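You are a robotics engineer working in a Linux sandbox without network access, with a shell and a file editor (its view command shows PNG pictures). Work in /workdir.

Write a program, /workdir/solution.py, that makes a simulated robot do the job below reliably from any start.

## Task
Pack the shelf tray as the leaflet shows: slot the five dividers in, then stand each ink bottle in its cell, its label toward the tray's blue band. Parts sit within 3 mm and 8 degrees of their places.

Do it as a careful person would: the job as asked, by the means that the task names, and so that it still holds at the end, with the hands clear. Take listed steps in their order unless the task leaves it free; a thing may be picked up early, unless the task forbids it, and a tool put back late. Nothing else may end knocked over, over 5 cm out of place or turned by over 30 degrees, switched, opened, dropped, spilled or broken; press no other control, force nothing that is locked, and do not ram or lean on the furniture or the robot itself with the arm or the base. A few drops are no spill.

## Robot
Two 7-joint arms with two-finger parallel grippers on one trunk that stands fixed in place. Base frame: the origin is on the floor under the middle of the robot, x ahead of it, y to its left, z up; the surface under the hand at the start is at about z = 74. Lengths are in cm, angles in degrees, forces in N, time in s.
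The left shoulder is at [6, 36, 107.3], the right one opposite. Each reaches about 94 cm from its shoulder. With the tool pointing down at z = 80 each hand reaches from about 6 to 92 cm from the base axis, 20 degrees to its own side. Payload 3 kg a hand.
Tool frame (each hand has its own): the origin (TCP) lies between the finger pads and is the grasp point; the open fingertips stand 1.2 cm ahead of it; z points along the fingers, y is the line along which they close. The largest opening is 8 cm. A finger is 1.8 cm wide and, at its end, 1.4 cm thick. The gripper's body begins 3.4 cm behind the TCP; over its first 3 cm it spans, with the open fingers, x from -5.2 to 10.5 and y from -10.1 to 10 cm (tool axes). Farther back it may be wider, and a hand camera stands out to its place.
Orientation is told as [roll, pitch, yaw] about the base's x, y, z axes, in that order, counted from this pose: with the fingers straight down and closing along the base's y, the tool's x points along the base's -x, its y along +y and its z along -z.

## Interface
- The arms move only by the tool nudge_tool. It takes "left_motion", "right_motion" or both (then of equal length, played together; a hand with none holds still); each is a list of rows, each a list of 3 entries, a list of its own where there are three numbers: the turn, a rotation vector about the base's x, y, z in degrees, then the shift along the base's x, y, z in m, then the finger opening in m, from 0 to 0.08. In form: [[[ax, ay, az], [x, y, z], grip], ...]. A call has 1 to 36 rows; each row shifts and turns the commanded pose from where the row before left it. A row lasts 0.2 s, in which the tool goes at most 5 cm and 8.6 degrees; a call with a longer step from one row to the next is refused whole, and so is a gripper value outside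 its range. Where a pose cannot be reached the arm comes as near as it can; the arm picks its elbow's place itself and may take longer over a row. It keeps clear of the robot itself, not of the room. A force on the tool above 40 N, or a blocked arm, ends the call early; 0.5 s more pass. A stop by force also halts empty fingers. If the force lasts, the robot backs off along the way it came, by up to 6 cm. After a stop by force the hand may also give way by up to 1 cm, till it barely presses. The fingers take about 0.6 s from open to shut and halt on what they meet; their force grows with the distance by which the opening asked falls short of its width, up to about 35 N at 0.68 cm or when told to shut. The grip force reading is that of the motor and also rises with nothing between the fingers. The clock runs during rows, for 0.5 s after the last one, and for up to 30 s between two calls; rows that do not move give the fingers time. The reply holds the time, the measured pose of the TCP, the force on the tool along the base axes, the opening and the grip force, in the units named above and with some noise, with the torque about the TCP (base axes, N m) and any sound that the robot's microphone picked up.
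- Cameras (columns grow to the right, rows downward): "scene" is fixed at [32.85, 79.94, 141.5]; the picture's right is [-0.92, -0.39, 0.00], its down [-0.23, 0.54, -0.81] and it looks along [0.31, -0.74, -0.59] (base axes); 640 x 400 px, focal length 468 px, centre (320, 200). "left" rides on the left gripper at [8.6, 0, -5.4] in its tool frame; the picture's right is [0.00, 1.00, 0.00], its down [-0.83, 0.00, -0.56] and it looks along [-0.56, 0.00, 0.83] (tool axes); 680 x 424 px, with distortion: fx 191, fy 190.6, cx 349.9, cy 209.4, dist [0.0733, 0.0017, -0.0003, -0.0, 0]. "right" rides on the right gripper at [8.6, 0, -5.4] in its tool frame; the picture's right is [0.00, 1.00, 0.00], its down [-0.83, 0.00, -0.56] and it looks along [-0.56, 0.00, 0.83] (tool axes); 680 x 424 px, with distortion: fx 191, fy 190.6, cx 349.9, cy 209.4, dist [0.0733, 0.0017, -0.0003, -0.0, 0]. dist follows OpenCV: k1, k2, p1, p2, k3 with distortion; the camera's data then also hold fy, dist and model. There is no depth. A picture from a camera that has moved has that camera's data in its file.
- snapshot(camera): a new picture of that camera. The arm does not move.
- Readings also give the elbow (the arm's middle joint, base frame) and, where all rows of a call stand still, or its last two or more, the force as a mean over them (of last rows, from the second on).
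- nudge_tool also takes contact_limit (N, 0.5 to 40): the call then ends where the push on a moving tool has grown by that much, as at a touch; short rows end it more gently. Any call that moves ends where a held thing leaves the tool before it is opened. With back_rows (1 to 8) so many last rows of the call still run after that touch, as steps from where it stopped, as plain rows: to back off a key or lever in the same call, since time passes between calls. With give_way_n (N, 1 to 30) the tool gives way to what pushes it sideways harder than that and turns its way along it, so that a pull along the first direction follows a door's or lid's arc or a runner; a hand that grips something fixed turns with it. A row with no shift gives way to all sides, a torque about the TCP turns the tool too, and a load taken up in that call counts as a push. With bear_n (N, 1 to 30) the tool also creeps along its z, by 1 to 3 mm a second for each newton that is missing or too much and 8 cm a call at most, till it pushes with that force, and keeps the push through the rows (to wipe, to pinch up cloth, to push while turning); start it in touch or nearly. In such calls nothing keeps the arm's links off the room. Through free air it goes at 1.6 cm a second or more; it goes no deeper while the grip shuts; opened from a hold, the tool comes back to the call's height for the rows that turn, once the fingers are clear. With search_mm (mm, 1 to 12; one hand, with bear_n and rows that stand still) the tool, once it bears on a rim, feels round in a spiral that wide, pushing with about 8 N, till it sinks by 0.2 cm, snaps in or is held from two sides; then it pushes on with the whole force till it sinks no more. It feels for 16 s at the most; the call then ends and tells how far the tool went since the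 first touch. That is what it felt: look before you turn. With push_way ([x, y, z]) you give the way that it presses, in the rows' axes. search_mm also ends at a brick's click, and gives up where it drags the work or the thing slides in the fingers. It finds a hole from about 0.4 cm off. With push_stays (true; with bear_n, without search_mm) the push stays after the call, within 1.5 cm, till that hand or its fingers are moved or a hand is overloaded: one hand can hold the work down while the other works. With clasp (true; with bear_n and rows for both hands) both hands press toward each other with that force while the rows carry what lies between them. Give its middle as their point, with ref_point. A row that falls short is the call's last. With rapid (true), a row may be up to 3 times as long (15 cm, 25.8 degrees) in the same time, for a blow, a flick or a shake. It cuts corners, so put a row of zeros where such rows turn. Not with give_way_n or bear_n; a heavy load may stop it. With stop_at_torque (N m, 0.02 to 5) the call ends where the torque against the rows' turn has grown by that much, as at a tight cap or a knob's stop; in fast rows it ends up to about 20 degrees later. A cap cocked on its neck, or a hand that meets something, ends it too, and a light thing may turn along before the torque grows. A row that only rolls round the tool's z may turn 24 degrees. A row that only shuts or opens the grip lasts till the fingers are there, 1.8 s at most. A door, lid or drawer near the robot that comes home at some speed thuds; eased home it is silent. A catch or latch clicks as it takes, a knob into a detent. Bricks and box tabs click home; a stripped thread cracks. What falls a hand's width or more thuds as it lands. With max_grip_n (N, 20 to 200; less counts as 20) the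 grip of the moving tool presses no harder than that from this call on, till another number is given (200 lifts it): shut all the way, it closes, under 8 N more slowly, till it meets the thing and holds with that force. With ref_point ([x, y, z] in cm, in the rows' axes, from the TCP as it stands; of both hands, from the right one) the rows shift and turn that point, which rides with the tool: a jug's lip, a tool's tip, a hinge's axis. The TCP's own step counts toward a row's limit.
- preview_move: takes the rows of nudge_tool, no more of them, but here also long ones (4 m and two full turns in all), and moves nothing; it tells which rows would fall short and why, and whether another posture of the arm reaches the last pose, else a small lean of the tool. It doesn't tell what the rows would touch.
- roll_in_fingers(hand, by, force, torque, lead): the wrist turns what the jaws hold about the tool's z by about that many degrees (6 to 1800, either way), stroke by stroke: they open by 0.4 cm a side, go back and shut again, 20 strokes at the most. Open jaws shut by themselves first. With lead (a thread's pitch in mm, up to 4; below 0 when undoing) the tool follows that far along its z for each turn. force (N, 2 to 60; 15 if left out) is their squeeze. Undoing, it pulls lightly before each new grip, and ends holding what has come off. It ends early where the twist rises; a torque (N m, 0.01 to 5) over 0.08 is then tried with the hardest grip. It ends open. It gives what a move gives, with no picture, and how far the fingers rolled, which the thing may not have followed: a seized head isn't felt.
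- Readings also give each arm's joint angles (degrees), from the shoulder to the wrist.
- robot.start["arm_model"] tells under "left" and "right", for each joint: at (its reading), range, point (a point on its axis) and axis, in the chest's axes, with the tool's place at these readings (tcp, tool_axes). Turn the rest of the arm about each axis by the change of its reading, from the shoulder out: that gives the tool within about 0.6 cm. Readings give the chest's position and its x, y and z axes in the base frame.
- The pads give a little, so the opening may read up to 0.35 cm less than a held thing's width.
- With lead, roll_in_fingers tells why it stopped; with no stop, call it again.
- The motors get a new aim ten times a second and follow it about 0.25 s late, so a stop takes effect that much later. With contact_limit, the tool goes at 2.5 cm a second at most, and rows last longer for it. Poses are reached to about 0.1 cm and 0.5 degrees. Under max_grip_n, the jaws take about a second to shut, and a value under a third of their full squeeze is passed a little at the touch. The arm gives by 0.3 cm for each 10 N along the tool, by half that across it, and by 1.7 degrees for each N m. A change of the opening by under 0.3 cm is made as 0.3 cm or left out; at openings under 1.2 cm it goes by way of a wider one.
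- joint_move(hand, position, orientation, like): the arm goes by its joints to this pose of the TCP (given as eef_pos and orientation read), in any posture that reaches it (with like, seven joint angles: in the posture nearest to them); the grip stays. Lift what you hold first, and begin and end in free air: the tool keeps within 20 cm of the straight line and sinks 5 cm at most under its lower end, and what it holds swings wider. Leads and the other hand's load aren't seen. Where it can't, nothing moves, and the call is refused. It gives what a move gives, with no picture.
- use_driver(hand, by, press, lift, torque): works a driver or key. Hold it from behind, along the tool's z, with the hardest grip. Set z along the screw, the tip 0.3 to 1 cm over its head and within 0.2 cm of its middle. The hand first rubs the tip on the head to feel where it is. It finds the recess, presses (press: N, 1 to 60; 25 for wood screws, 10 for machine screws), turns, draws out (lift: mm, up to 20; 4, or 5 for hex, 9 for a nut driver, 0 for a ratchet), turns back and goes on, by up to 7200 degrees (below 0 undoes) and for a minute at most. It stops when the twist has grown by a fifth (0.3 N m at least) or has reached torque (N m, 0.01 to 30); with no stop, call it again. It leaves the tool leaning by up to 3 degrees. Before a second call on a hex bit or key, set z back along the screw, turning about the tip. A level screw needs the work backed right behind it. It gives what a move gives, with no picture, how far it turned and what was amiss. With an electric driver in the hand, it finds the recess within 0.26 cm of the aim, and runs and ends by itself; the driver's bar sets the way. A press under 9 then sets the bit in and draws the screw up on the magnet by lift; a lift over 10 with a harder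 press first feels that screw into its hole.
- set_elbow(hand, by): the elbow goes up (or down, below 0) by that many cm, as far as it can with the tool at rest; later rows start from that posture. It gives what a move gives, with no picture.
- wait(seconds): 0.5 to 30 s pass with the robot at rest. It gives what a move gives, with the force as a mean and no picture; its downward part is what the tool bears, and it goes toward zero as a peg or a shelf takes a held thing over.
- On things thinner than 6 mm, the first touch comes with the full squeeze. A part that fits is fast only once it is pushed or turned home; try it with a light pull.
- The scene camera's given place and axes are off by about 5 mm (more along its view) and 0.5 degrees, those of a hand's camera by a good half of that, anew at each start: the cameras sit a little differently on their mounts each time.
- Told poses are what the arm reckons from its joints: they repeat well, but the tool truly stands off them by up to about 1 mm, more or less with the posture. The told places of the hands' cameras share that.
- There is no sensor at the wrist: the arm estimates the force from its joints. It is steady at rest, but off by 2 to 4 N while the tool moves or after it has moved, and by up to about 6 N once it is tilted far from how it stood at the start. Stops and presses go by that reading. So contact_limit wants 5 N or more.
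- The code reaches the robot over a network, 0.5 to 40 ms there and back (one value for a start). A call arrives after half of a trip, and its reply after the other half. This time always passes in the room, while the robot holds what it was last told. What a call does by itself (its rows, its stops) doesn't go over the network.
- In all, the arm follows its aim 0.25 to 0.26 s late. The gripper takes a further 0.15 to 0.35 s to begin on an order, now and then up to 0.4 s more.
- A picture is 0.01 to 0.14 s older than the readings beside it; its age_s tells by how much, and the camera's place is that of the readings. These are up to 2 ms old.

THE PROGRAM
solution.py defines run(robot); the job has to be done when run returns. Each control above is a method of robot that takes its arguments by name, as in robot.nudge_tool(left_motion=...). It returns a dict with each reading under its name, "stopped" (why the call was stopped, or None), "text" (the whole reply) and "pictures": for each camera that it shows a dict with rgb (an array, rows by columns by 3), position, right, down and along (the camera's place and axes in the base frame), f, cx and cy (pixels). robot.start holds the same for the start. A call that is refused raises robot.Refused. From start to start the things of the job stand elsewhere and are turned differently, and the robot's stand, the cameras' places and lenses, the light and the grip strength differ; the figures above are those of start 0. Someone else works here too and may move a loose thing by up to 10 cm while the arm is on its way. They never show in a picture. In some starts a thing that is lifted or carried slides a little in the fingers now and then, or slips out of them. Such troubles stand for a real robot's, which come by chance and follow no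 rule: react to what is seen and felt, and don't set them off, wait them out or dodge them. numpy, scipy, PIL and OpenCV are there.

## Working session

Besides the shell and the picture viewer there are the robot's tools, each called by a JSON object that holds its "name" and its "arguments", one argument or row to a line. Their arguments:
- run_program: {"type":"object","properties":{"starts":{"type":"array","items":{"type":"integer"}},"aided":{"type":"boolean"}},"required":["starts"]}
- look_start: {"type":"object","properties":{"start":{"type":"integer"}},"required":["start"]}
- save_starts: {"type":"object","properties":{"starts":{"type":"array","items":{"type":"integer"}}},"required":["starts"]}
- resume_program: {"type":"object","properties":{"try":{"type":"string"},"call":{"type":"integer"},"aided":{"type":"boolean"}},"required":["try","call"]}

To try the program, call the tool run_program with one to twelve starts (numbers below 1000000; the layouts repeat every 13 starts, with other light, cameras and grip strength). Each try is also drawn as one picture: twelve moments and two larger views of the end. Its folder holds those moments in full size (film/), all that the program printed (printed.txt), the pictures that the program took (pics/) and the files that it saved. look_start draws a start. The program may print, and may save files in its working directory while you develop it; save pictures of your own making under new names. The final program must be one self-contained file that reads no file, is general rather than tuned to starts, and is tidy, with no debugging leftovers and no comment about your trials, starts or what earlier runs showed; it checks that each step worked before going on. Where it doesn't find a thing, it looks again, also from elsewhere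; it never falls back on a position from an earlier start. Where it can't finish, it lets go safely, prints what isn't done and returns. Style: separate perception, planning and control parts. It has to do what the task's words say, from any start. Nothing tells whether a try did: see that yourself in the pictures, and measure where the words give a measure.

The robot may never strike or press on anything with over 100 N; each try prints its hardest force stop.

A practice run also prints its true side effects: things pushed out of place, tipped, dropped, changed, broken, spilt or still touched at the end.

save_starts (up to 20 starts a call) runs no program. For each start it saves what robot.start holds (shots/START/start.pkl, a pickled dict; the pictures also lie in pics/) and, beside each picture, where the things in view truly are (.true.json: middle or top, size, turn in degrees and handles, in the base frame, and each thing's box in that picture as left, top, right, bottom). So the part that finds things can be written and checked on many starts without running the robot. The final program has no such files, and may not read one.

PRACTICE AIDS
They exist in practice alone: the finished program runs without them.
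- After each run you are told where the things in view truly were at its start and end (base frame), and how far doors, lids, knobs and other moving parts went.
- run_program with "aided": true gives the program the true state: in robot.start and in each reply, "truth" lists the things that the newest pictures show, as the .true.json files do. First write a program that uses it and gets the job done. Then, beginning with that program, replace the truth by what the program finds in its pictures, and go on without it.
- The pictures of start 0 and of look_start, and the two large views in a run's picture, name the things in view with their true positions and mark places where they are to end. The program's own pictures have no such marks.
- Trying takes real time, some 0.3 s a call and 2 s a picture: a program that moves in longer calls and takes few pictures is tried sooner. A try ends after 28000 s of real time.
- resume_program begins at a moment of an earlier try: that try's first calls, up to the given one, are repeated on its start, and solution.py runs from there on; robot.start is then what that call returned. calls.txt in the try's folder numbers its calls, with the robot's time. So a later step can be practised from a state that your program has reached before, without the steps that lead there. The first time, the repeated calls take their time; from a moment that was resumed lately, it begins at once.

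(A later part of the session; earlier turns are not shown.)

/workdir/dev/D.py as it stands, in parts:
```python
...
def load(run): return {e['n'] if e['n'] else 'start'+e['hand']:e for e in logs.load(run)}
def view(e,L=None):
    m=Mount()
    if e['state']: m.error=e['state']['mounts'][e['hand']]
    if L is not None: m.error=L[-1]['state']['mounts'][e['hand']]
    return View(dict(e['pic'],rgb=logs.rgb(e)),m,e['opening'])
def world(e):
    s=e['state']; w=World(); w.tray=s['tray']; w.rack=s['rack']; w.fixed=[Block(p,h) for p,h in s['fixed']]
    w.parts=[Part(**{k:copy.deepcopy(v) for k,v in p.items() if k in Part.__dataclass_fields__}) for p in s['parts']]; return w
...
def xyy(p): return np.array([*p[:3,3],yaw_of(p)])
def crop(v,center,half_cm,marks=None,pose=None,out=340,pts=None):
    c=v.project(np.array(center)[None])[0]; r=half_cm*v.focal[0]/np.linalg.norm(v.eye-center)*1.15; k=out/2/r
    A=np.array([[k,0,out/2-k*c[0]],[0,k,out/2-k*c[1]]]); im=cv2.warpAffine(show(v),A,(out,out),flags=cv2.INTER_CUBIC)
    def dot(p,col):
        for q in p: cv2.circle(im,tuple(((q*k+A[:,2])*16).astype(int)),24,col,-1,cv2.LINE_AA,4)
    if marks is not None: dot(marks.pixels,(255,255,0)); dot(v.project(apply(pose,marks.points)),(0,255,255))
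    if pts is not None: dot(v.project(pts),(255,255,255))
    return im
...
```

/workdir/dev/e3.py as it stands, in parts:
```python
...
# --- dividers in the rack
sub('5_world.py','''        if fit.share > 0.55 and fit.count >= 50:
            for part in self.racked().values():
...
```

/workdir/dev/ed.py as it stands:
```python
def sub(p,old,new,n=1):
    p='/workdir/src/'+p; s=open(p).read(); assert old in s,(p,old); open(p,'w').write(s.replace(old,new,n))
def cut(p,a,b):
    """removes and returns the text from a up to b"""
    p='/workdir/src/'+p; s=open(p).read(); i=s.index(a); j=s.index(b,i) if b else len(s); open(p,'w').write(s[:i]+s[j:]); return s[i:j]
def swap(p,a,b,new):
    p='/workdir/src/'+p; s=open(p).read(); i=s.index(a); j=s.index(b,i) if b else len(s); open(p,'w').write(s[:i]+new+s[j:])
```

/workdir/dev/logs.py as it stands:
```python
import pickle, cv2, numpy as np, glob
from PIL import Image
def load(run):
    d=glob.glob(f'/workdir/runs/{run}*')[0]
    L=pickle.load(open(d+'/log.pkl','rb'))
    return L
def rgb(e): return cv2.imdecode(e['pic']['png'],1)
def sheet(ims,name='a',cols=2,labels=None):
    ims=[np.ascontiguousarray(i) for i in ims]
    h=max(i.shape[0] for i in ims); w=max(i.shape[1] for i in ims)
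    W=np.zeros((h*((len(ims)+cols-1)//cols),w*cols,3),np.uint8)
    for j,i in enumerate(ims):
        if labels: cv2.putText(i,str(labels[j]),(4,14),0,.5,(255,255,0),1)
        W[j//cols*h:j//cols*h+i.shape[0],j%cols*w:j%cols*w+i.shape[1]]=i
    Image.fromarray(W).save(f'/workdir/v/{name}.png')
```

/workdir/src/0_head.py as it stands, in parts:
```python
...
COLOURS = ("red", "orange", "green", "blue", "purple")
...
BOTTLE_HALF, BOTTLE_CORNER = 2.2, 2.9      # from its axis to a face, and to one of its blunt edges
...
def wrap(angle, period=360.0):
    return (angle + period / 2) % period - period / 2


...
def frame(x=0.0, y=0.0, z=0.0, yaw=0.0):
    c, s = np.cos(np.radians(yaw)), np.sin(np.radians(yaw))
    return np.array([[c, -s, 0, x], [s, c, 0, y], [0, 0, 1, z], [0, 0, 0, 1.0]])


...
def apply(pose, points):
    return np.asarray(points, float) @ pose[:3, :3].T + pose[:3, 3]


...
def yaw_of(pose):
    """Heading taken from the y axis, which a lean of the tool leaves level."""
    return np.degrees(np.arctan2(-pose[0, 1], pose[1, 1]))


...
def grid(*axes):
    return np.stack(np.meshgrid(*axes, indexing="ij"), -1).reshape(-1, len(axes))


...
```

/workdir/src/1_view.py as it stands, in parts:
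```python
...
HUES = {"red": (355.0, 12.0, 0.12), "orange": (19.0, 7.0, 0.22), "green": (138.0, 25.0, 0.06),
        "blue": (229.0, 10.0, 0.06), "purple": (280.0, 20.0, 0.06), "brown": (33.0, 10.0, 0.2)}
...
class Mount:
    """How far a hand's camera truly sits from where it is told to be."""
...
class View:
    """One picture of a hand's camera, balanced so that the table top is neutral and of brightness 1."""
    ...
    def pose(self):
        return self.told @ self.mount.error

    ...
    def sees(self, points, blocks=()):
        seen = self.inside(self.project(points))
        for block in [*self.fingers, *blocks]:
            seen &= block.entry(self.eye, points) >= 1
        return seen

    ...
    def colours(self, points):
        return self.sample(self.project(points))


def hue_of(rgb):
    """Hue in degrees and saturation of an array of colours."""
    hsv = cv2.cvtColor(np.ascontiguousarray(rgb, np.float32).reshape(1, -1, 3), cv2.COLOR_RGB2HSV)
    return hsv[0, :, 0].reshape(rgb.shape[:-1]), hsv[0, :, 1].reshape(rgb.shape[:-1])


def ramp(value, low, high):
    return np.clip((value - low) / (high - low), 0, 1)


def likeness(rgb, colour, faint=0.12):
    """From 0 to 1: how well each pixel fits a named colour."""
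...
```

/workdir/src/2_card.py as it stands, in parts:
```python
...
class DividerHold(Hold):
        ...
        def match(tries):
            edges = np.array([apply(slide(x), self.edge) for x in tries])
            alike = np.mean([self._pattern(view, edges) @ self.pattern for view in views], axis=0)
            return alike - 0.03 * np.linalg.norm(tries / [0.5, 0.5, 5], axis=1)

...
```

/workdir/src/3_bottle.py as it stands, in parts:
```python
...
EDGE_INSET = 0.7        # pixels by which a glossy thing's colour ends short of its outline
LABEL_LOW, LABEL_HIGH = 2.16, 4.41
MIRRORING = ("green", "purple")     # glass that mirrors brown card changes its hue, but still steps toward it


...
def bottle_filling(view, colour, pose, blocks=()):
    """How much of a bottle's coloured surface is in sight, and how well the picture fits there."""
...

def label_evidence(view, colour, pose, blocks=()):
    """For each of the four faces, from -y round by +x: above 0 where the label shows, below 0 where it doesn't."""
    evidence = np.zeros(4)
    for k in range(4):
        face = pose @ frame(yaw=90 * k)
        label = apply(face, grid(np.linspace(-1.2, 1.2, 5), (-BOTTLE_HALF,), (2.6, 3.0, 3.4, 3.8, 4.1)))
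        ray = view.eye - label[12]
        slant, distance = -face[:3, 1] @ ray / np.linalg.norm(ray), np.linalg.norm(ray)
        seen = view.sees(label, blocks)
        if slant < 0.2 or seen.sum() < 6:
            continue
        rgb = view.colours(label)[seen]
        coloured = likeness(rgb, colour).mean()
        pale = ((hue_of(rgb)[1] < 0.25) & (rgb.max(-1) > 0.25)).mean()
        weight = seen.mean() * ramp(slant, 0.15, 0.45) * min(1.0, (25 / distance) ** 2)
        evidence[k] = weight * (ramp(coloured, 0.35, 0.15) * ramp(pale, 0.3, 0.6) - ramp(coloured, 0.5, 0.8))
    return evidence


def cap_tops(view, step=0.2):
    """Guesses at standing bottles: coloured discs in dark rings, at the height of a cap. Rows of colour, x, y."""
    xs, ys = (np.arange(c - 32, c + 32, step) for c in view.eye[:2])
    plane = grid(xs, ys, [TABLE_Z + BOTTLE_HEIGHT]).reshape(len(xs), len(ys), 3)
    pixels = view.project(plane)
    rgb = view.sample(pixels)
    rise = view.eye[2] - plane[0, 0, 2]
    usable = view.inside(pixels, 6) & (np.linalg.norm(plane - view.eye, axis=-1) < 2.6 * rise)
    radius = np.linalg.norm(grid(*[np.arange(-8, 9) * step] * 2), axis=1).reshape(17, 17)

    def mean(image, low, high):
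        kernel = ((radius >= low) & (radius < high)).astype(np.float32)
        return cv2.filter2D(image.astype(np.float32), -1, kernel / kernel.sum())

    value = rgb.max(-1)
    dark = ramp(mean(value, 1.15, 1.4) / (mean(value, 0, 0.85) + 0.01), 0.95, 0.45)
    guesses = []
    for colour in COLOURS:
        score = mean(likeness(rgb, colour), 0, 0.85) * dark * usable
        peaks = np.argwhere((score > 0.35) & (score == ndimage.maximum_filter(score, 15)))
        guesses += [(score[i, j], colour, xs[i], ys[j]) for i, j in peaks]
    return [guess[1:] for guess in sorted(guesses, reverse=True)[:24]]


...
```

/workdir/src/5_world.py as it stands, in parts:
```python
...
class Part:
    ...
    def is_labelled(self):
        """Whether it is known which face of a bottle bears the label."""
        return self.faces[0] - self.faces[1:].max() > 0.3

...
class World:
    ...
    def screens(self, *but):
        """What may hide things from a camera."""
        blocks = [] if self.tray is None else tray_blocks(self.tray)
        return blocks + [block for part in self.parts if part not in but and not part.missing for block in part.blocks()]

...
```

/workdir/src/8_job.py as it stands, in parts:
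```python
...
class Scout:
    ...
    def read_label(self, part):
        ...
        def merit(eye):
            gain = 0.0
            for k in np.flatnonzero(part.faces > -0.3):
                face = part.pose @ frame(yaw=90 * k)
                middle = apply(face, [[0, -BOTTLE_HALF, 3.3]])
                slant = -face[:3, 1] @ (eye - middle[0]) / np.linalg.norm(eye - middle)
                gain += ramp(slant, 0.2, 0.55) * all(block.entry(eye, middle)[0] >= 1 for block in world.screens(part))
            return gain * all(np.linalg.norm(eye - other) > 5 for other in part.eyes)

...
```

```bash
cd /workdir/dev && sed -n 134,143p ../runs/026_start131/printed.txt | cut -c1-150; python - <<'EOF'
from D import *
L=load('026_start131')
ims=[]
for n in (136,138,183):
    e=L[n]; v=view(e); w=world(L[n+1]); p=w.parts[11]
    print(n,xyy(p.pose),label_evidence(v,'purple',p.pose,w.screens(p)), v.eye)
    face=p.pose
    label = apply(face, grid(np.linspace(-1.2, 1.2, 5), (-BOTTLE_HALF,), (2.6, 3.0, 3.4, 3.8, 4.1)))
    s=v.sees(label,w.screens(p)); print(s.sum())
    ims.append(np.vstack([crop(v,p.middle,7,out=420),crop(v,p.middle,7,out=420,pts=label[s]) if s.any() else crop(v,p.middle,7,out=420)]))
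cv2.imwrite('/workdir/v/a.png',np.hstack(ims)[...,::-1])
EOF
```

```text
 134  231.6 nudge r read_label>fly n17 p[50.94, -55.91, 86.36] o[0.1, -20.2, 100.0] F[0.2, 0.0, -2.2] g3.62 j[-68, 21, 39] 
 135  232.7 set_e r read_label>fly n0 p[50.96, -55.87, 86.38] o[0.0, -20.2, 99.9] F[0.0, -0.1, -2.3] g3.62 j[-51, 18, 23] 
 136  232.7 snap r read_label>look
 137  235.4 nudge r take>hover_over>fly n8 p[50.16, -51.35, 89.38] o[-0.1, 0.1, 61.4] F[-0.6, 0.1, -1.7] g5.02 j[-39, 4, 20] 
 138  235.4 snap r take>hover_over>look
 139  237.2 nudge r take n4 p[50.14, -51.31, 83.78] o[0.0, 0.1, 56.0] F[-1.6, -0.6, -0.7] g5.02 j[-37, 13, 17] 
 140  239.1 nudge r take n7 p[50.18, -51.26, 81.41] o[0.0, 0.1, 56.0] F[-0.2, 0.0, -0.2] g5.02 j[-36, 17, 15] 
 141  240.8 nudge r take n1 p[50.18, -51.26, 81.42] o[-0.1, 0.1, 56.0] F[-0.4, -0.1, 0.0] g2.72 j[-36, 17, 15] 
 142  240.8 snap r take>hold_of_bottle
 143  242.8 nudge r pack>carry n36 p[52.08, -47.01, 83.18] o[0.0, 0.2, 55.9] F[-0.4, -0.6, -1.6] g0.0 j[-32, 15, 17] stopped in row 6 (right hand): th
136 [ 58.23 -49.82  74.    94.4 ] [ 0.    0.    0.22 -1.  ] [ 52.95 -66.07  88.59]
25
138 [ 58.15 -49.73  74.     4.93] [ 0.42  0.    0.   -1.  ] [ 46.05 -59.33  95.03]
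25
183 [ 58.2  -49.72  74.     4.8 ] [ 0.    0.    0.   -0.58] [ 49.23 -50.66  94.97]
25
```

View /workdir/v/a.png

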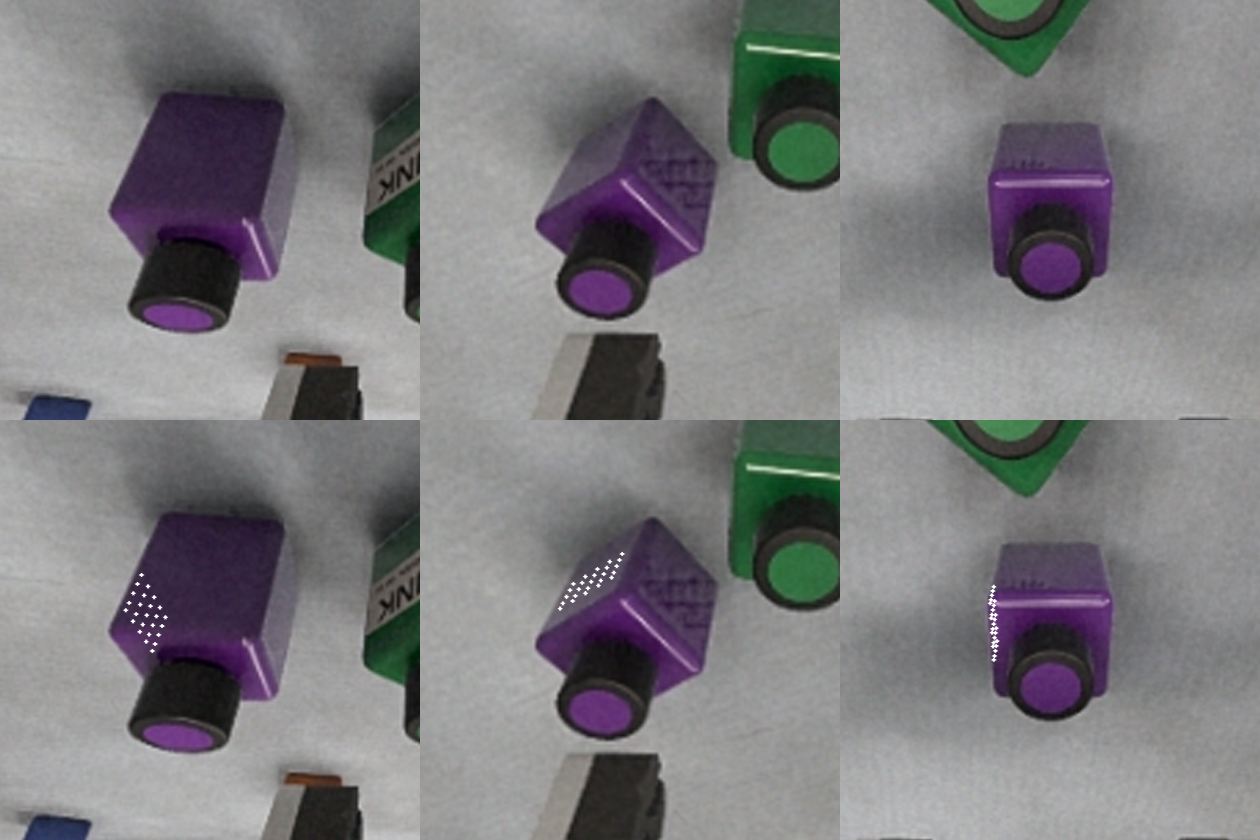

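```bash
cd /workdir && cat lay.py | head -30; cat dev/logs.py; ls shots | head -30; ls shots/0 shots/0/pics; ls runs | wc -l; ls runs/*/log.pkl | wc -l; nproc; sed -n 1,100p src/1_view.py
```

```text
import json,pickle,sys
for i in range(13):
    d=pickle.load(open(f'shots/{i}/start.pkl','rb'))
    seen={}
    for c in ['scene','left','right']:
        for t in json.load(open(f'shots/{i}/pics/000_{c}.true.json'))['things']:
            seen[(t['name'],tuple(t['centre']))]=t
    print('==',i,d['left_eef_pos'],d['right_eef_pos'],d['left_orientation'],d['chest position'], 'cam',d['pictures']['scene']['position'],d['pictures']['scene']['f'], d['pictures']['left']['f'],d['pictures']['right']['f'])
    print('   ',' | '.join(f"{t['name'][:6]} {t['centre'][0]},{t['centre'][1]} {t['yaw']:.0f}" for t in seen.values()))
    print('   ',set((t['name'].split()[-1],tuple(t['size']),tuple(t['foot_top_z'])) for t in seen.values()))
import pickle, cv2, numpy as np, glob
from PIL import Image
def load(run):
    d=glob.glob(f'/workdir/runs/{run}*')[0]
    L=pickle.load(open(d+'/log.pkl','rb'))
    return L
def rgb(e): return cv2.imdecode(e['pic']['png'],1)
def sheet(ims,name='a',cols=2,labels=None):
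    ims=[np.ascontiguousarray(i) for i in ims]
    h=max(i.shape[0] for i in ims); w=max(i.shape[1] for i in ims)
    W=np.zeros((h*((len(ims)+cols-1)//cols),w*cols,3),np.uint8)
    for j,i in enumerate(ims):
        if labels: cv2.putText(i,str(labels[j]),(4,14),0,.5,(255,255,0),1)
        W[j//cols*h:j//cols*h+i.shape[0],j%cols*w:j%cols*w+i.shape[1]]=i
    Image.fromarray(W).save(f'/workdir/v/{name}.png')
0
1
10
11
12
2
3
4
5
6
7
8
9
shots/0:
pics
start.pkl

shots/0/pics:
000_left.json
000_left.png
000_left.true.json
000_right.json
000_right.png
000_right.true.json
000_scene.json
000_scene.png
000_scene.true.json
106
102
2

# ======================================================================================
# Perception: pictures
# ======================================================================================

CAMERA_MOUNT = rigid([8.6, 0.0, -5.4], turn([0, -34.208, 0]) @ turn([0, 0, 90]))
LAST_CLEAR_ROW = 362        # below it a hand's camera sees the gripper's body
# Each colour's hue, half its range, and the least saturation that sets it apart from grey and card.
HUES = {"red": (355.0, 12.0, 0.12), "orange": (19.0, 7.0, 0.22), "green": (138.0, 25.0, 0.06),
        "blue": (229.0, 10.0, 0.06), "purple": (280.0, 20.0, 0.06), "brown": (33.0, 10.0, 0.2)}


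@dataclass
class Block:
    """A box with rounded upright edges; half is measured to the outside."""
    pose: np.ndarray
    half: tuple
    radius: float = 0.0

    def entry(self, starts, ends):
        """The share of each straight way at which it enters the block; 1 or more if it doesn't."""
        back = inverse(self.pose)
        starts = apply(back, starts)
        way = apply(back, ends) - starts
        way = np.where(np.abs(way) < 1e-9, 1e-9, way)
        a, b = (-np.array(self.half) - starts) / way, (np.array(self.half) - starts) / way
        enter, leave = np.minimum(a, b).max(-1), np.maximum(a, b).min(-1)
        return np.where((enter < leave) & (leave > 0), enter, 1.0)

    def surface(self, step):
        """Points all over its faces."""
        points = grid(*(span(-half, half, step) for half in self.half))
        points = points[np.isclose(np.abs(points), self.half).any(1)]
        core = np.clip(points[:, :2], self.radius - np.array(self.half[:2]), np.array(self.half[:2]) - self.radius)
        out = points[:, :2] - core
        points[:, :2] = core + out * np.minimum(1, self.radius / (np.linalg.norm(out, axis=1, keepdims=True) + 1e-9))
        return apply(self.pose, points)

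    def distance(self, points):
        q = np.abs(apply(inverse(self.pose), points)) - self.half
        side = q[..., :2] + self.radius
        flat = np.linalg.norm(np.maximum(side, 0), axis=-1) + np.minimum(side.max(-1), 0) - self.radius
        both = np.stack([flat, q[..., 2]], -1)
        return np.linalg.norm(np.maximum(both, 0), axis=-1) + np.minimum(both.max(-1), 0)


def finger_blocks(tool, opening):
    blocks = []
    for side in (-1, 1):
        blocks.append(Block(tool @ frame(0, side * (opening / 2 + 0.7), 0.1), (1.05, 0.85, 1.25)))
        blocks.append(Block(tool @ frame(0, side * (opening / 2 + 1.6), -2.3), (1.25, 1.3, 1.3)))
    return blocks


class Mount:
    """How far a hand's camera truly sits from where it is told to be."""

    def __init__(self):
        self.error = np.eye(4)


class View:
    """One picture of a hand's camera, balanced so that the table top is neutral and of brightness 1."""

    def __init__(self, picture, mount, opening):
        u, _, v = np.linalg.svd(np.array([picture[k] for k in ("right", "down", "along")], float).T)
        self.told = rigid(picture["position"], u @ v)
        self.tool = self.told @ inverse(CAMERA_MOUNT)
        self.mount, self.opening = mount, opening
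        self.focal = np.array([picture["f"], picture.get("fy", picture["f"])], float)
        self.centre = np.array([picture["cx"], picture["cy"]], float)
        self.lens = np.array(picture.get("dist", np.zeros(5)), float)
        self.rgb = self._balanced(np.asarray(picture["rgb"], np.float32))
        self.fingers = finger_blocks(self.tool, opening)

    @staticmethod
    def _balanced(rgb):
        pixels = rgb[:LAST_CLEAR_ROW:4, ::4].reshape(-1, 3) + 1
        light = pixels.mean(1)
        grey = (np.ptp(pixels, axis=1) < 0.3 * light) & (light > 0.3 * np.percentile(light, 90))
        pixels = pixels[grey] if grey.sum() > 100 else pixels
        warmth = pixels[:, 0] / pixels[:, 2]
        return rgb / np.median(pixels[warmth <= np.percentile(warmth, 60)], axis=0)

    def from_tool(self):
        """The same picture with the tool's frame in place of the base frame."""
        view = copy.copy(self)
        view.told, view.tool, view.fingers = CAMERA_MOUNT, np.eye(4), finger_blocks(np.eye(4), self.opening)
        return view

    @property
    def pose(self):
        return self.told @ self.mount.error

    @property
    def eye(self):
        return self.pose[:3, 3]

    def project(self, points):
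        q = apply(inverse(self.pose), points)
```

```bash
cd /workdir && sed -n 100,192p src/1_view.py; cat > dev/lab1.py <<'EOF'
"""collects the faces of unmoved bottles in all logs, with the truth"""
from D import *
import json,re,os
TR={}
for i in range(13):
    seen={}
    for c in ['scene','left','right']:
        for t in json.load(open(f'/workdir/shots/{i}/pics/000_{c}.true.json'))['things']:
            if 'bottle' in t['name']: seen[(t['name'],tuple(t['centre']))]=t
    TR[i]=list(seen.values())
XS=np.linspace(-1.9,1.9,20); ZS=np.arange(0.6,5.5,0.2)
rows=[]
dirs=sorted(glob.glob('/workdir/runs/*/log.pkl'))
k0=int(sys.argv[1])
for d in dirs[k0::2]:
    name=os.path.basename(os.path.dirname(d)); m=re.match(r'(\d+)_start(\d+)',name)
    if not m or int(m.group(1))<10: continue
    lay=int(m.group(2))%13
    try: LL=pickle.load(open(d,'rb'))
    except Exception: continue
    first=next((e for e in LL if e.get('state') and sum(p['kind'] in COLOURS for p in e['state']['parts'])>=5),None)
    if first is None: continue
    for i,e in enumerate(LL):
        if e['kind']!='snap' or i+1>=len(LL): continue
        nxt=LL[i+1] if LL[i+1]['n']>=first['n'] or LL[i+1]['n']==-1 else first
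        try: w=world(nxt)
        except Exception: continue
        if w.tray is None: continue
        v=None
        for p in w.parts:
            if not p.is_bottle or not p.is_loose or p.missing or not p.is_upright: continue
            t=[t for t in TR[lay] if t['name'].startswith(p.kind) and np.linalg.norm(np.array(t['centre'][:2])-p.pose[:2,3])<0.7]
            if not t: continue
            dy=wrap(t[0]['yaw']-yaw_of(p.pose)); k=int(round(dy/90))%4
            if abs(wrap(dy,90))>8: continue
            if v is None:
                mm=Mount(); mm.error=nxt['state']['mounts'][e['hand']]; v=View(dict(e['pic'],rgb=logs.rgb(e)),mm,e['opening'])
            if np.linalg.norm(p.middle-v.eye)>48: continue
            sc=w.screens(p)
            if bottle_filling(v,p.kind,p.pose,sc)[1]<0.6: continue
            ev=label_evidence(v,p.kind,p.pose,sc)
            for f in range(4):
                face=p.pose@frame(yaw=90*f); pts=apply(face,grid(XS,(-BOTTLE_HALF,),ZS))
                ray=v.eye-apply(face,[0,-BOTTLE_HALF,3.3]); slant=-face[:3,1]@ray/np.linalg.norm(ray)
                if slant<0.15: continue
                seen=v.sees(pts,sc)
                if seen.mean()<0.15: continue
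                rows.append(dict(run=name,n=e['n'],kind=p.kind,true=f==k,slant=slant,dist=np.linalg.norm(ray),ev=ev[f],seen=seen.reshape(len(XS),len(ZS)),
                     rgb=v.colours(pts).reshape(len(XS),len(ZS),3).astype(np.float16),key=(name,tuple(t[0]['centre'][:2])),face=(f-k)%4,tag=e['tag']))
pickle.dump(rows,open(f'/tmp/lab{k0}.pkl','wb')); print(len(rows))
EOF
cd dev; (python lab1.py 0 & python lab1.py 1; wait)
```

```text
        q = apply(inverse(self.pose), points)
        depth = np.maximum(q[..., 2], 1e-3 + 0.2 * np.hypot(q[..., 0], q[..., 1]))
        x, y = q[..., 0] / depth, q[..., 1] / depth
        k1, k2, p1, p2, k3 = self.lens
        r = x * x + y * y
        grow = 1 + r * (k1 + r * (k2 + r * k3))
        bent = (x * grow + 2 * p1 * x * y + p2 * (r + 2 * x * x), y * grow + p1 * (r + 2 * y * y) + 2 * p2 * x * y)
        return np.stack(bent, -1) * self.focal + self.centre

    def rays(self, pixels):
        """Unit vectors from the eye through a list of pixels."""
        matrix = np.array([[self.focal[0], 0, self.centre[0]], [0, self.focal[1], self.centre[1]], [0, 0, 1]])
        flat = cv2.undistortPoints(np.reshape(pixels, (-1, 1, 2)).astype(float), matrix, self.lens)[:, 0]
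        rays = np.column_stack([flat, np.ones(len(flat))]) @ self.pose[:3, :3].T
        return rays / np.linalg.norm(rays, axis=1, keepdims=True)

    def inside(self, pixels, margin=3):
        u, v = pixels[..., 0], pixels[..., 1]
        return (u > margin) & (u < self.rgb.shape[1] - 1 - margin) & (v > margin) & (v < LAST_CLEAR_ROW)

    def sees(self, points, blocks=()):
        seen = self.inside(self.project(points))
        for block in [*self.fingers, *blocks]:
            seen &= block.entry(self.eye, points) >= 1
        return seen

    def sample(self, pixels, image=None):
        """Values of the picture, or of a map made from it, at an array of pixels."""
        image = self.rgb if image is None else image
        flat = pixels.reshape(-1, 2).astype(np.float32)
        padded = np.resize(flat, (-(-len(flat) // 256), 256, 2))
        values = cv2.remap(image, padded, None, cv2.INTER_LINEAR, borderMode=cv2.BORDER_REPLICATE)
        return values.reshape(-1, *image.shape[2:])[:len(flat)].reshape(pixels.shape[:-1] + image.shape[2:])

    def colours(self, points):
        return self.sample(self.project(points))


def hue_of(rgb):
    """Hue in degrees and saturation of an array of colours."""
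    hsv = cv2.cvtColor(np.ascontiguousarray(rgb, np.float32).reshape(1, -1, 3), cv2.COLOR_RGB2HSV)
    return hsv[0, :, 0].reshape(rgb.shape[:-1]), hsv[0, :, 1].reshape(rgb.shape[:-1])


def ramp(value, low, high):
    return np.clip((value - low) / (high - low), 0, 1)


def likeness(rgb, colour, faint=0.12):
    """From 0 to 1: how well each pixel fits a named colour."""
    hue, saturation = hue_of(rgb)
    middle, width, least = HUES[colour]
    value, faint = rgb.max(-1), max(faint, least)
    return (ramp(np.abs(wrap(hue - middle)), width + 4, width)
            * ramp(saturation * value / (value + 0.08), faint, 2 * faint))


@dataclass
class Marks:
    """Points of a model, each with the line in one picture on which it was found."""
    view: View
    points: np.ndarray
    pixels: np.ndarray
    normals: np.ndarray
    sigma: np.ndarray

    def misses(self, pose):
        return ((self.view.project(apply(pose, self.points)) - self.pixels) * self.normals).sum(1) / self.sigma


@dataclass
class Fit:
    pose: np.ndarray
    share: float        # of the model's marks in sight, how many agree
    count: int          # how many are in sight


def solve(misses, start, spread, rounds=4):
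    """Robust least squares; spread tells how far each unknown is expected to lie from zero."""
    x, spread = np.array(start, float), np.asarray(spread, float)
    for _ in range(rounds):
        r = misses(x)
        slope = np.stack([(misses(x + step) - r) / 1e-3 for step in 1e-3 * np.eye(len(x))], 1)
        weight = 1 / (1 + (r / 2.5) ** 2)
        normal = slope.T @ (slope * weight[:, None]) + np.diag(spread ** -2.0)
        x -= np.linalg.solve(normal, slope.T @ (weight * r) + x / spread ** 2)
    return x


def shifted(pose, x):
    """A pose moved in its own axes, by x, y and yaw or by three shifts and a rotation vector."""
    return pose @ (frame(x[0], x[1], 0, x[2]) if len(x) == 3 else rigid(x[:3], turn(x[3:])))

12882
12957
```

```bash
cd /workdir/dev && cat > lab2.py <<'EOF'
from D import *
R=pickle.load(open('/tmp/lab0.pkl','rb'))+pickle.load(open('/tmp/lab1.pkl','rb'))
true=np.array([r['true'] for r in R]); slant=np.array([r['slant'] for r in R]); dist=np.array([r['dist'] for r in R]); ev=np.array([r['ev'] for r in R]); kind=np.array([r['kind'] for r in R])
rgb=np.array([r['rgb'] for r in R],np.float32); seen=np.array([r['seen'] for r in R])
XS=np.linspace(-1.9,1.9,20); ZS=np.arange(0.6,5.5,0.2)
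if __name__=='__main__':
    print(len(R),true.sum())
    for lo,hi in ((.15,.2),(.2,.25),(.25,.3),(.3,.35),(.35,.4),(.4,.5),(.5,1)):
        m=(slant>=lo)&(slant<hi)
        print(lo,hi,'plain',(m&~true).sum(),'false+ >.1',(m&~true&(ev>.1)).sum(),'>.3',(m&~true&(ev>.3)).sum(),'| label',(m&true).sum(),'false- <-.1',(m&true&(ev<-.1)).sum(),'>.1',(m&true&(ev>.1)).sum())
    bad=np.argsort(-np.where(true,-ev,ev))[:40]
    tiles=[]
    for i in bad:
        print(R[i]['run'],R[i]['n'],kind[i],true[i],'%.2f %.0f %.2f'%(slant[i],dist[i],ev[i]),end=' | ')
        im=np.clip(rgb[i]*170,0,255).astype(np.uint8).transpose(1,0,2)[::-1]*np.where(seen[i].T[::-1,:,None],1,0.3)
        tiles.append(cv2.copyMakeBorder(cv2.resize(im.astype(np.uint8),None,fx=6,fy=6,interpolation=0),2,2,2,2,0))
    good=np.flatnonzero(true&(slant<.35)&(seen.mean((1,2))>.9)&(dist<30))[::7][:20]
    for i in good:
        im=np.clip(rgb[i]*170,0,255).astype(np.uint8).transpose(1,0,2)[::-1]
        tiles.append(cv2.copyMakeBorder(cv2.resize(im,None,fx=6,fy=6,interpolation=0),2,2,2,2,0))
    cv2.imwrite('/workdir/v/a.png',np.vstack([np.hstack(tiles[i:i+10]) for i in range(0,60,10)])[...,::-1])
EOF
python lab2.py
```

```text
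25839 6873
0.15 0.2 plain 936 false+ >.1 2 >.3 0 | label 386 false- <-.1 0 >.1 3
0.2 0.25 plain 1096 false+ >.1 307 >.3 6 | label 383 false- <-.1 0 >.1 242
0.25 0.3 plain 980 false+ >.1 150 >.3 49 | label 331 false- <-.1 0 >.1 282
0.3 0.35 plain 961 false+ >.1 83 >.3 34 | label 370 false- <-.1 1 >.1 334
0.35 0.4 plain 1058 false+ >.1 23 >.3 7 | label 437 false- <-.1 0 >.1 392
0.4 0.5 plain 2280 false+ >.1 4 >.3 1 | label 951 false- <-.1 0 >.1 882
0.5 1 plain 11655 false+ >.1 3 >.3 1 | label 4015 false- <-.1 0 >.1 3598
022_start124 151 green False 0.38 24 0.73 | 026_start138 28 purple False 0.36 25 0.71 | 025_start205 232 purple False 0.38 27 0.69 | 018_start0 168 green False 0.35 26 0.63 | 022_start125 18 purple False 0.37 27 0.59 | 022_start119 140 purple False 0.35 27 0.58 | 017_start112 28 purple False 0.33 26 0.57 | 022_start119 126 purple False 0.32 19 0.56 | 018_start0 110 green False 0.31 23 0.55 | 023_start140 131 green False 0.32 25 0.54 | 022_start125 27 purple False 0.31 25 0.54 | 025_start179 120 green False 0.32 26 0.54 | 017_start113 180 green False 0.34 27 0.52 | 016_start100 150 green False 0.34 27 0.52 | 020_start10 132 green False 0.31 26 0.51 | 022_start127 201 green False 0.31 26 0.51 | 018_start0 189 purple False 0.34 24 0.50 | 012_start34 82 purple False 0.32 27 0.50 | 017_start108 68 purple False 0.30 25 0.49 | 022_start126 168 green False 0.32 27 0.48 | 015_start4 138 purple False 0.30 25 0.48 | 026_start134 64 purple False 0.29 25 0.48 | 018_start1 275 green False 0.32 28 0.48 | 026_start138 18 purple False 0.43 27 0.47 | 023_start153 138 green False 0.30 26 0.47 | 026_start139 173 green False 0.29 25 0.47 | 023_start166 132 green False 0.30 26 0.47 | 012_start34 162 purple False 0.29 12 0.47 | 021_start7 63 green False 0.29 25 0.47 | 022_start119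 145 purple False 0.33 28 0.47 | 012_start34 18 purple False 0.31 27 0.47 | 022_start119 132 green False 0.29 22 0.46 | 026_start130 163 green False 0.33 29 0.45 | 018_start0 108 green False 0.34 24 0.45 | 016_start101 130 green False 0.29 26 0.44 | 019_start8 18 purple False 0.32 28 0.44 | 020_start10 302 purple False 0.29 26 0.44 | 019_start9 153 green False 0.30 27 0.44 | 025_start192 211 green False 0.29 26 0.44 | 025_start205 121 green False 0.29 26 0.43 | 
```

View /workdir/v/a.png

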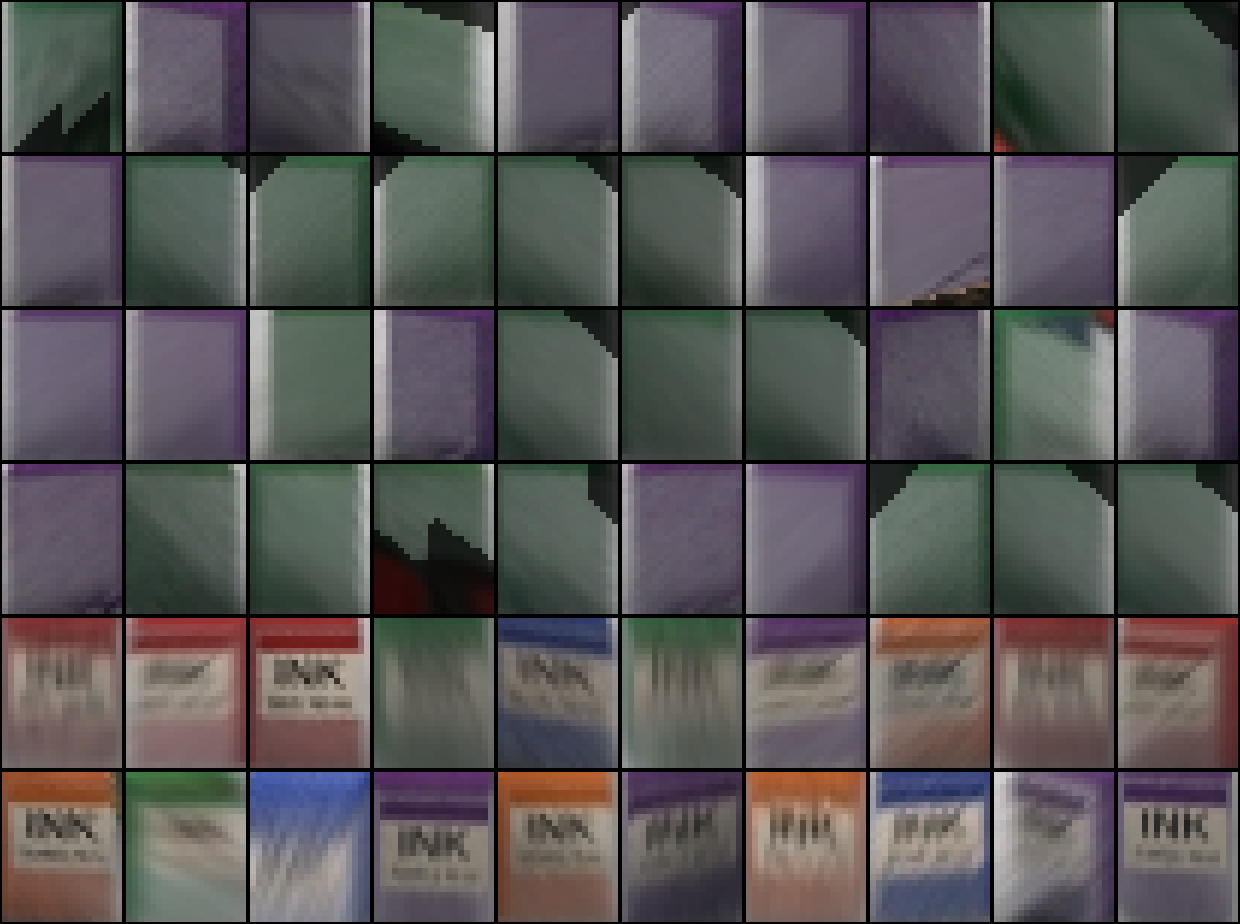

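```bash
cd /workdir/dev && cat > lab3.py <<'EOF'
from lab2 import *
import colorsys
ix=np.abs(XS)<1.35; iz=(ZS>2.5)&(ZS<4.15)
P=rgb[:,ix][:,:,iz].reshape(len(R),-1,3); S=seen[:,ix][:,:,iz].reshape(len(R),-1)
ok=S.mean(1)>0.24
def direction(c):
    d=np.array(colorsys.hsv_to_rgb(HUES[c][0]/360,1,1)); d-=d.mean(); return d/np.linalg.norm(d)
Dv=np.array([direction(k) for k in kind])
T=(P/(P.mean(-1,keepdims=True)+0.02)*Dv[:,None]).sum(-1); T=np.where(S,T,np.nan)
tm=np.nanmedian(T,1)
V=np.where(S,np.log(P.mean(-1)+0.03),np.nan); sd=np.nanstd(V,1); vm=np.exp(np.nanmedian(V,1))
if __name__=='__main__':
  for c in COLOURS:
    for lo,hi in ((.2,.25),(.25,.3),(.3,.4),(.4,.6),(.6,1)):
        m=ok&(kind==c)&(slant>=lo)&(slant<hi)&(dist<36)
        print(c,lo,hi,'plain',np.percentile(tm[m&~true],[0,0.5,2,50]),'label',np.percentile(tm[m&true],[2,50,98,99.5,100]),' sd',np.percentile(sd[m&~true],[50,98]),np.percentile(sd[m&true],[2,50]),'v',np.percentile(vm[m&true],[0,2,50]))
EOF
python lab3.py 2>/dev/null
```

```text
red 0.2 0.25 plain [0.08 0.09 0.11 0.2 ] label [0.06 0.09 0.14 0.17 0.17]  sd [0.04 0.18] [0.08 0.17] v [0.52 0.52 0.66]
red 0.25 0.3 plain [0.09 0.09 0.09 0.27] label [0.07 0.09 0.12 0.13 0.13]  sd [0.05 0.22] [0.11 0.14] v [0.54 0.59 0.68]
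red 0.3 0.4 plain [0.14 0.15 0.17 0.36] label [0.06 0.09 0.16 0.17 0.17]  sd [0.04 0.22] [0.1  0.18] v [0.41 0.41 0.74]
red 0.4 0.6 plain [0.24 0.27 0.32 0.54] label [0.06 0.08 0.15 0.16 0.16]  sd [0.03 0.15] [0.12 0.23] v [0.47 0.5  0.73]
red 0.6 1 plain [0.45 0.47 0.51 0.71] label [0.05 0.07 0.13 0.15 0.16]  sd [0.03 0.14] [0.16 0.26] v [0.47 0.56 0.71]
orange 0.2 0.25 plain [0.14 0.15 0.17 0.31] label [0.07 0.13 0.19 0.19 0.2 ]  sd [0.03 0.18] [0.09 0.14] v [0.56 0.63 0.75]
orange 0.25 0.3 plain [0.19 0.2  0.22 0.37] label [0.07 0.1  0.15 0.17 0.18]  sd [0.03 0.1 ] [0.09 0.17] v [0.51 0.52 0.79]
orange 0.3 0.4 plain [0.23 0.25 0.3  0.47] label [0.06 0.1  0.14 0.14 0.15]  sd [0.03 0.1 ] [0.1 0.2] v [0.53 0.62 0.74]
orange 0.4 0.6 plain [0.35 0.38 0.41 0.67] label [0.07 0.1  0.12 0.14 0.16]  sd [0.03 0.09] [0.11 0.21] v [0.52 0.56 0.78]
orange 0.6 1 plain [0.5  0.58 0.62 0.8 ] label [0.07 0.09 0.12 0.12 0.13]  sd [0.03 0.11] [0.15 0.26] v [0.45 0.57 0.78]
green 0.2 0.25 plain [0.04 0.05 0.06 0.1 ] label [-0.02 -0.01  0.07  0.16  0.19]  sd [0.05 0.25] [0.08 0.14] v [0.55 0.56 0.64]
green 0.25 0.3 plain [0.07 0.08 0.08 0.14] label [-0.05 -0.01  0.03  0.03  0.03]  sd [0.05 0.15] [0.09 0.16] v [0.55 0.6  0.74]
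green 0.3 0.4 plain [0.07 0.08 0.09 0.2 ] label [-0.04 -0.01  0.01  0.16  0.24]  sd [0.04 0.15] [0.1  0.18] v [0.46 0.5  0.77]
green 0.4 0.6 plain [0.12 0.14 0.18 0.3 ] label [-0.05 -0.02  0.    0.    0.01]  sd [0.03 0.21] [0.11 0.23] v [0.32 0.39 0.68]
green 0.6 1 plain [0.24 0.25 0.26 0.42] label [-0.04 -0.02 -0.01 -0.   -0.  ]  sd [0.03 0.16] [0.17 0.29] v [0.51 0.55 0.75]
blue 0.2 0.25 plain [0.07 0.08 0.08 0.15] label [-0.1  -0.06  0.04  0.09  0.11]  sd [0.04 0.14] [0.07 0.14] v [0.52 0.55 0.81]
blue 0.25 0.3 plain [0.1  0.1  0.11 0.21] label [-0.1  -0.07 -0.05 -0.05 -0.05]  sd [0.05 0.13] [0.1  0.17] v [0.59 0.59 0.83]
blue 0.3 0.4 plain [-0.08  0.11  0.14  0.25] label [-0.11 -0.08 -0.04 -0.02 -0.01]  sd [0.04 0.13] [0.1  0.18] v [0.6  0.61 0.82]
blue 0.4 0.6 plain [0.12 0.14 0.22 0.44] label [-0.12 -0.08 -0.06 -0.04 -0.03]  sd [0.03 0.15] [0.13 0.24] v [0.44 0.5  0.78]
blue 0.6 1 plain [0.29 0.36 0.39 0.56] label [-0.11 -0.09 -0.06 -0.06 -0.06]  sd [0.03 0.13] [0.17 0.3 ] v [0.5  0.58 0.8 ]
purple 0.2 0.25 plain [0.03 0.04 0.05 0.1 ] label [-0.05 -0.03  0.03  0.03  0.03]  sd [0.05 0.23] [0.07 0.14] v [0.56 0.57 0.67]
purple 0.25 0.3 plain [0.05 0.05 0.06 0.14] label [-0.05 -0.03 -0.    0.01  0.01]  sd [0.04 0.18] [0.08 0.17] v [0.58 0.58 0.68]
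purple 0.3 0.4 plain [0.06 0.07 0.09 0.18] label [-0.05 -0.04 -0.02 -0.01 -0.01]  sd [0.04 0.13] [0.13 0.2 ] v [0.5  0.52 0.76]
purple 0.4 0.6 plain [0.12 0.14 0.16 0.27] label [-0.05 -0.04 -0.02 -0.01 -0.01]  sd [0.03 0.12] [0.1  0.21] v [0.47 0.49 0.72]
purple 0.6 1 plain [0.16 0.22 0.26 0.37] label [-0.05 -0.04 -0.03 -0.03 -0.02]  sd [0.03 0.1 ] [0.17 0.3 ] v [0.49 0.51 0.76]
```

```bash
cd /workdir/dev && cat > lab4.py <<'EOF'
from lab3 import *
N=P/(P.mean(-1,keepdims=True)+0.02)
m=ok&true&(slant>.5)&(dist<30)
paper=np.nanmedian(np.nanmedian(np.where(S[...,None],N,np.nan),1)[m],0); print('paper',paper.tolist())
PAPER=np.array([1.06,1.0,0.93])
t=tm-Dv@PAPER
for c in COLOURS:
    for lo,hi in ((.2,.3),(.3,.45),(.45,1)):
        m=ok&(kind==c)&(slant>=lo)&(slant<hi)&(dist<40)
        print(c,lo,hi,'plain',np.percentile(t[m&~true],[0,0.5,2]),'label',np.percentile(t[m&true],[50,90,98]))
old=ev.copy()
def sim(ev):
    acc={}; wrong=set(); known=set(); allk=set()
    order=sorted(range(len(R)),key=lambda i:(R[i]['run'],R[i]['n']))
    for j,i in enumerate(order):
        k=R[i]['key']; a=acc.setdefault(k,np.zeros(4)); a[R[i]['face']]=np.clip(a[R[i]['face']]+ev[i],-1,1); allk.add(k)
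        nx=order[j+1] if j+1<len(order) else None
        if nx is not None and R[nx]['key']==k and R[nx]['n']==R[i]['n']: continue
        s=np.sort(a)
        if s[-1]-s[-2]>0.3:
            if a.argmax(): wrong.add(k)
            elif R[i]['n']<=37: known.add(k)
    return len(allk),'ever wrong',len(wrong),'known after survey',len(known)
print('old',sim(old))
for a,b,c,d in ((0.07,0.04,0.06,0.11),(0.06,0.03,0.06,0.11),(0.06,0.03,0,0.01),(0.05,0.025,0.07,0.12)):
    new=np.where(old>0,old*np.nan_to_num(ramp(t,a,b)*ramp(sd,c,d)),old)
    print(a,b,c,d,sim(new),'false+',[(~true&(new>x)).sum() for x in (.03,.1,.2,.3)],'true+',(true&(new>.1)).sum(),(true&(old>.1)).sum())
for i in np.argsort(-np.where(true,-new,new))[:8]: print(R[i]['run'],R[i]['n'],kind[i],true[i],'%.2f %.0f %.2f t %.2f sd %.2f seen %.2f'%(slant[i],dist[i],new[i],t[i],sd[i],S[i].mean()))
EOF
python lab4.py 2>/dev/null
```

```text
paper [1.0345193147659302, 0.9811300039291382, 0.9056060314178467]
red 0.2 0.3 plain [0.01 0.02 0.02] label [0.01 0.05 0.08]
red 0.3 0.45 plain [0.07 0.09 0.12] label [0.02 0.08 0.1 ]
red 0.45 1 plain [0.24 0.28 0.33] label [-0.    0.02  0.07]
orange 0.2 0.3 plain [0.05 0.07 0.1 ] label [0.02 0.07 0.09]
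orange 0.3 0.45 plain [0.14 0.17 0.22] label [0.01 0.03 0.05]
orange 0.45 1 plain [0.26 0.39 0.45] label [0.   0.02 0.03]
green 0.2 0.3 plain [0.06 0.07 0.08] label [0.01 0.04 0.09]
green 0.3 0.45 plain [0.09 0.11 0.12] label [0.01 0.02 0.03]
green 0.45 1 plain [0.16 0.21 0.24] label [0.01 0.01 0.02]
blue 0.2 0.3 plain [0.16 0.17 0.17] label [0.02 0.07 0.12]
blue 0.3 0.45 plain [0.01 0.22 0.24] label [0.   0.02 0.05]
blue 0.45 1 plain [0.2  0.37 0.41] label [0.   0.02 0.03]
purple 0.2 0.3 plain [0.06 0.08 0.09] label [0.   0.03 0.06]
purple 0.3 0.45 plain [0.09 0.11 0.14] label [-0.    0.01  0.02]
purple 0.45 1 plain [0.2  0.22 0.24] label [-0.    0.01  0.01]
old (797, 'ever wrong', 2, 'known after survey', 584)
0.07 0.04 0.06 0.11 (797, 'ever wrong', 0, 'known after survey', 577) false+ [np.int64(7), np.int64(1), np.int64(1), np.int64(0)] true+ 5574 5733
0.06 0.03 0.06 0.11 (797, 'ever wrong', 0, 'known after survey', 575) false+ [np.int64(5), np.int64(1), np.int64(1), np.int64(0)] true+ 5490 5733
0.06 0.03 0 0.01 (797, 'ever wrong', 1, 'known after survey', 576) false+ [np.int64(22), np.int64(13), np.int64(6), np.int64(3)] true+ 5528 5733
0.05 0.025 0.07 0.12 (797, 'ever wrong', 0, 'known after survey', 566) false+ [np.int64(2), np.int64(1), np.int64(1), np.int64(0)] true+ 5411 5733
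016_start103 78 red False 0.26 27 0.25 t 0.02 sd 0.12 seen 1.00
010_start15 16 green True 0.30 35 -0.15 t 0.27 sd 0.24 seen 1.00
025_start192 71 blue False 0.30 31 0.08 t 0.01 sd 0.34 seen 0.29
010_start15 20 green True 0.22 33 -0.02 t 0.21 sd 0.28 seen 1.00
026_start141 105 red False 0.23 41 0.02 t 0.04 sd 0.09 seen 1.00
010_start14 0 orange True 0.34 38 -0.01 t 0.19 sd 0.11 seen 1.00
016_start103 16 red False 0.21 44 0.01 t 0.04 sd 0.10 seen 1.00
016_start103 167 red True 0.20 33 -0.01 t 0.10 sd 0.13 seen 1.00
```

```bash
cd /workdir && python - <<'EOF'
import sys; sys.path.insert(0,'dev')
from ed import *
swap('3_bottle.py','def label_evidence','def cap_tops','''def label_likeness(rgb, colour):
    """From 0 to 1: how like printed paper some pixels are. Glass that mirrors the table is pale, but even and tinted."""
    light = rgb.mean(1) + 0.02
    tint = 0.82 * np.cos(np.radians(HUES[colour][0] - np.array([0, 120, 240])))
    tinted = np.median((rgb / light[:, None] - LABEL_PAPER) @ tint)
    pale = ((hue_of(rgb)[1] < 0.25) & (rgb.max(1) > 0.25)).mean()
    return ramp(pale, 0.3, 0.6) * ramp(tinted, 0.06, 0.03) * ramp(np.log(light).std(), 0.06, 0.11)


def label_evidence(view, colour, pose, blocks=()):
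    """For each of the four faces, from -y round by +x: above 0 where the label shows, below 0 where it doesn't."""
    evidence = np.zeros(4)
    for k in range(4):
        face = pose @ frame(yaw=90 * k)
        label = apply(face, grid(np.linspace(-1.25, 1.25, 11), (-BOTTLE_HALF,), np.linspace(2.6, 4.1, 7)))
        ray = view.eye - label.mean(0)
        slant, distance = -face[:3, 1] @ ray / np.linalg.norm(ray), np.linalg.norm(ray)
        seen = view.sees(label, blocks)
        if slant < 0.2 or seen.mean() < 0.25:
            continue
        rgb = view.colours(label)[seen]
        coloured = likeness(rgb, colour).mean()
        weight = seen.mean() * ramp(slant, 0.15, 0.45) * min(1.0, (25 / distance) ** 2)
        evidence[k] = weight * (ramp(coloured, 0.35, 0.15) * label_likeness(rgb, colour) - ramp(coloured, 0.5, 0.8))
    return evidence


''')
sub('3_bottle.py','LABEL_LOW, LABEL_HIGH = 2.16, 4.41\n','LABEL_LOW, LABEL_HIGH = 2.16, 4.41\nLABEL_PAPER = np.array([1.06, 1.0, 0.93])\n')
EOF
cd dev; (python lab1.py 0 & python lab1.py 1; wait); python lab2.py | cut -c1-700; python lab4.py 2>/dev/null | grep old
```

```text
12882
12957
25839 6873
0.15 0.2 plain 936 false+ >.1 0 >.3 0 | label 386 false- <-.1 0 >.1 2
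0.2 0.25 plain 1096 false+ >.1 0 >.3 0 | label 383 false- <-.1 0 >.1 188
0.25 0.3 plain 980 false+ >.1 1 >.3 1 | label 331 false- <-.1 0 >.1 238
0.3 0.35 plain 961 false+ >.1 0 >.3 0 | label 370 false- <-.1 0 >.1 301
0.35 0.4 plain 1058 false+ >.1 0 >.3 0 | label 437 false- <-.1 0 >.1 374
0.4 0.5 plain 2280 false+ >.1 0 >.3 0 | label 951 false- <-.1 0 >.1 864
0.5 1 plain 11655 false+ >.1 0 >.3 0 | label 4015 false- <-.1 0 >.1 3530
016_start103 78 red False 0.26 27 0.32 | 010_start15 16 green True 0.30 35 -0.09 | 025_start192 71 blue False 0.30 31 0.09 | 022_start121 36 orange False 0.21 32 0.06 | 026_start141 105 red False 0.23 41 0.04 | 026_start138 12 red False 0.24 42 0.03 | 016_start103 16 red False 0.21 44 0.03 | 010_start15 20 green True 0.22 33 -0.02 | 017_start117 306 red False 0.24 30 0.01 | 017_start117 129 red False 0.24 30 0.01 | 016_start103 12 red False 0.20 43 0.01 | 017_start117 195 red False 0.24 30 0.00 | 019_start7 57 green False 0.21 42 0.00 | 022_start127 12 green False 0.20 43 0.00 | 020_start7 52 green False 0.20 42 0.00 | 017_start116 59 red False 0.23 26 0.00 | 017_start117 127 red False 0.24 
old (797, 'ever wrong', 0, 'known after survey', 573)
```

```bash
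cd /workdir && python - <<'EOF'
import sys; sys.path.insert(0,'dev')
from ed import *
sub('3_bottle.py','ramp(slant, 0.15, 0.45) * min','ramp(slant, 0.2, 0.5) * min')
sub('3_bottle.py','LABEL_PAPER = np.array([1.06, 1.0, 0.93])\n','LABEL_PAPER = np.array([1.06, 1.0, 0.93])\nLABEL_SURE = 0.4        # the evidence that settles a face; one close, square look gives 1\n')
sub('5_world.py','self.faces[1:].max() > 0.3','self.faces[1:].max() > LABEL_SURE')
sub('8_job.py','part.faces > -0.3','part.faces > -LABEL_SURE')
sub('8_job.py','ramp(slant, 0.2, 0.55)','ramp(slant, 0.25, 0.6)')
EOF
./mk.sh dev/tail.py
```

```text
2805 solution.py
```

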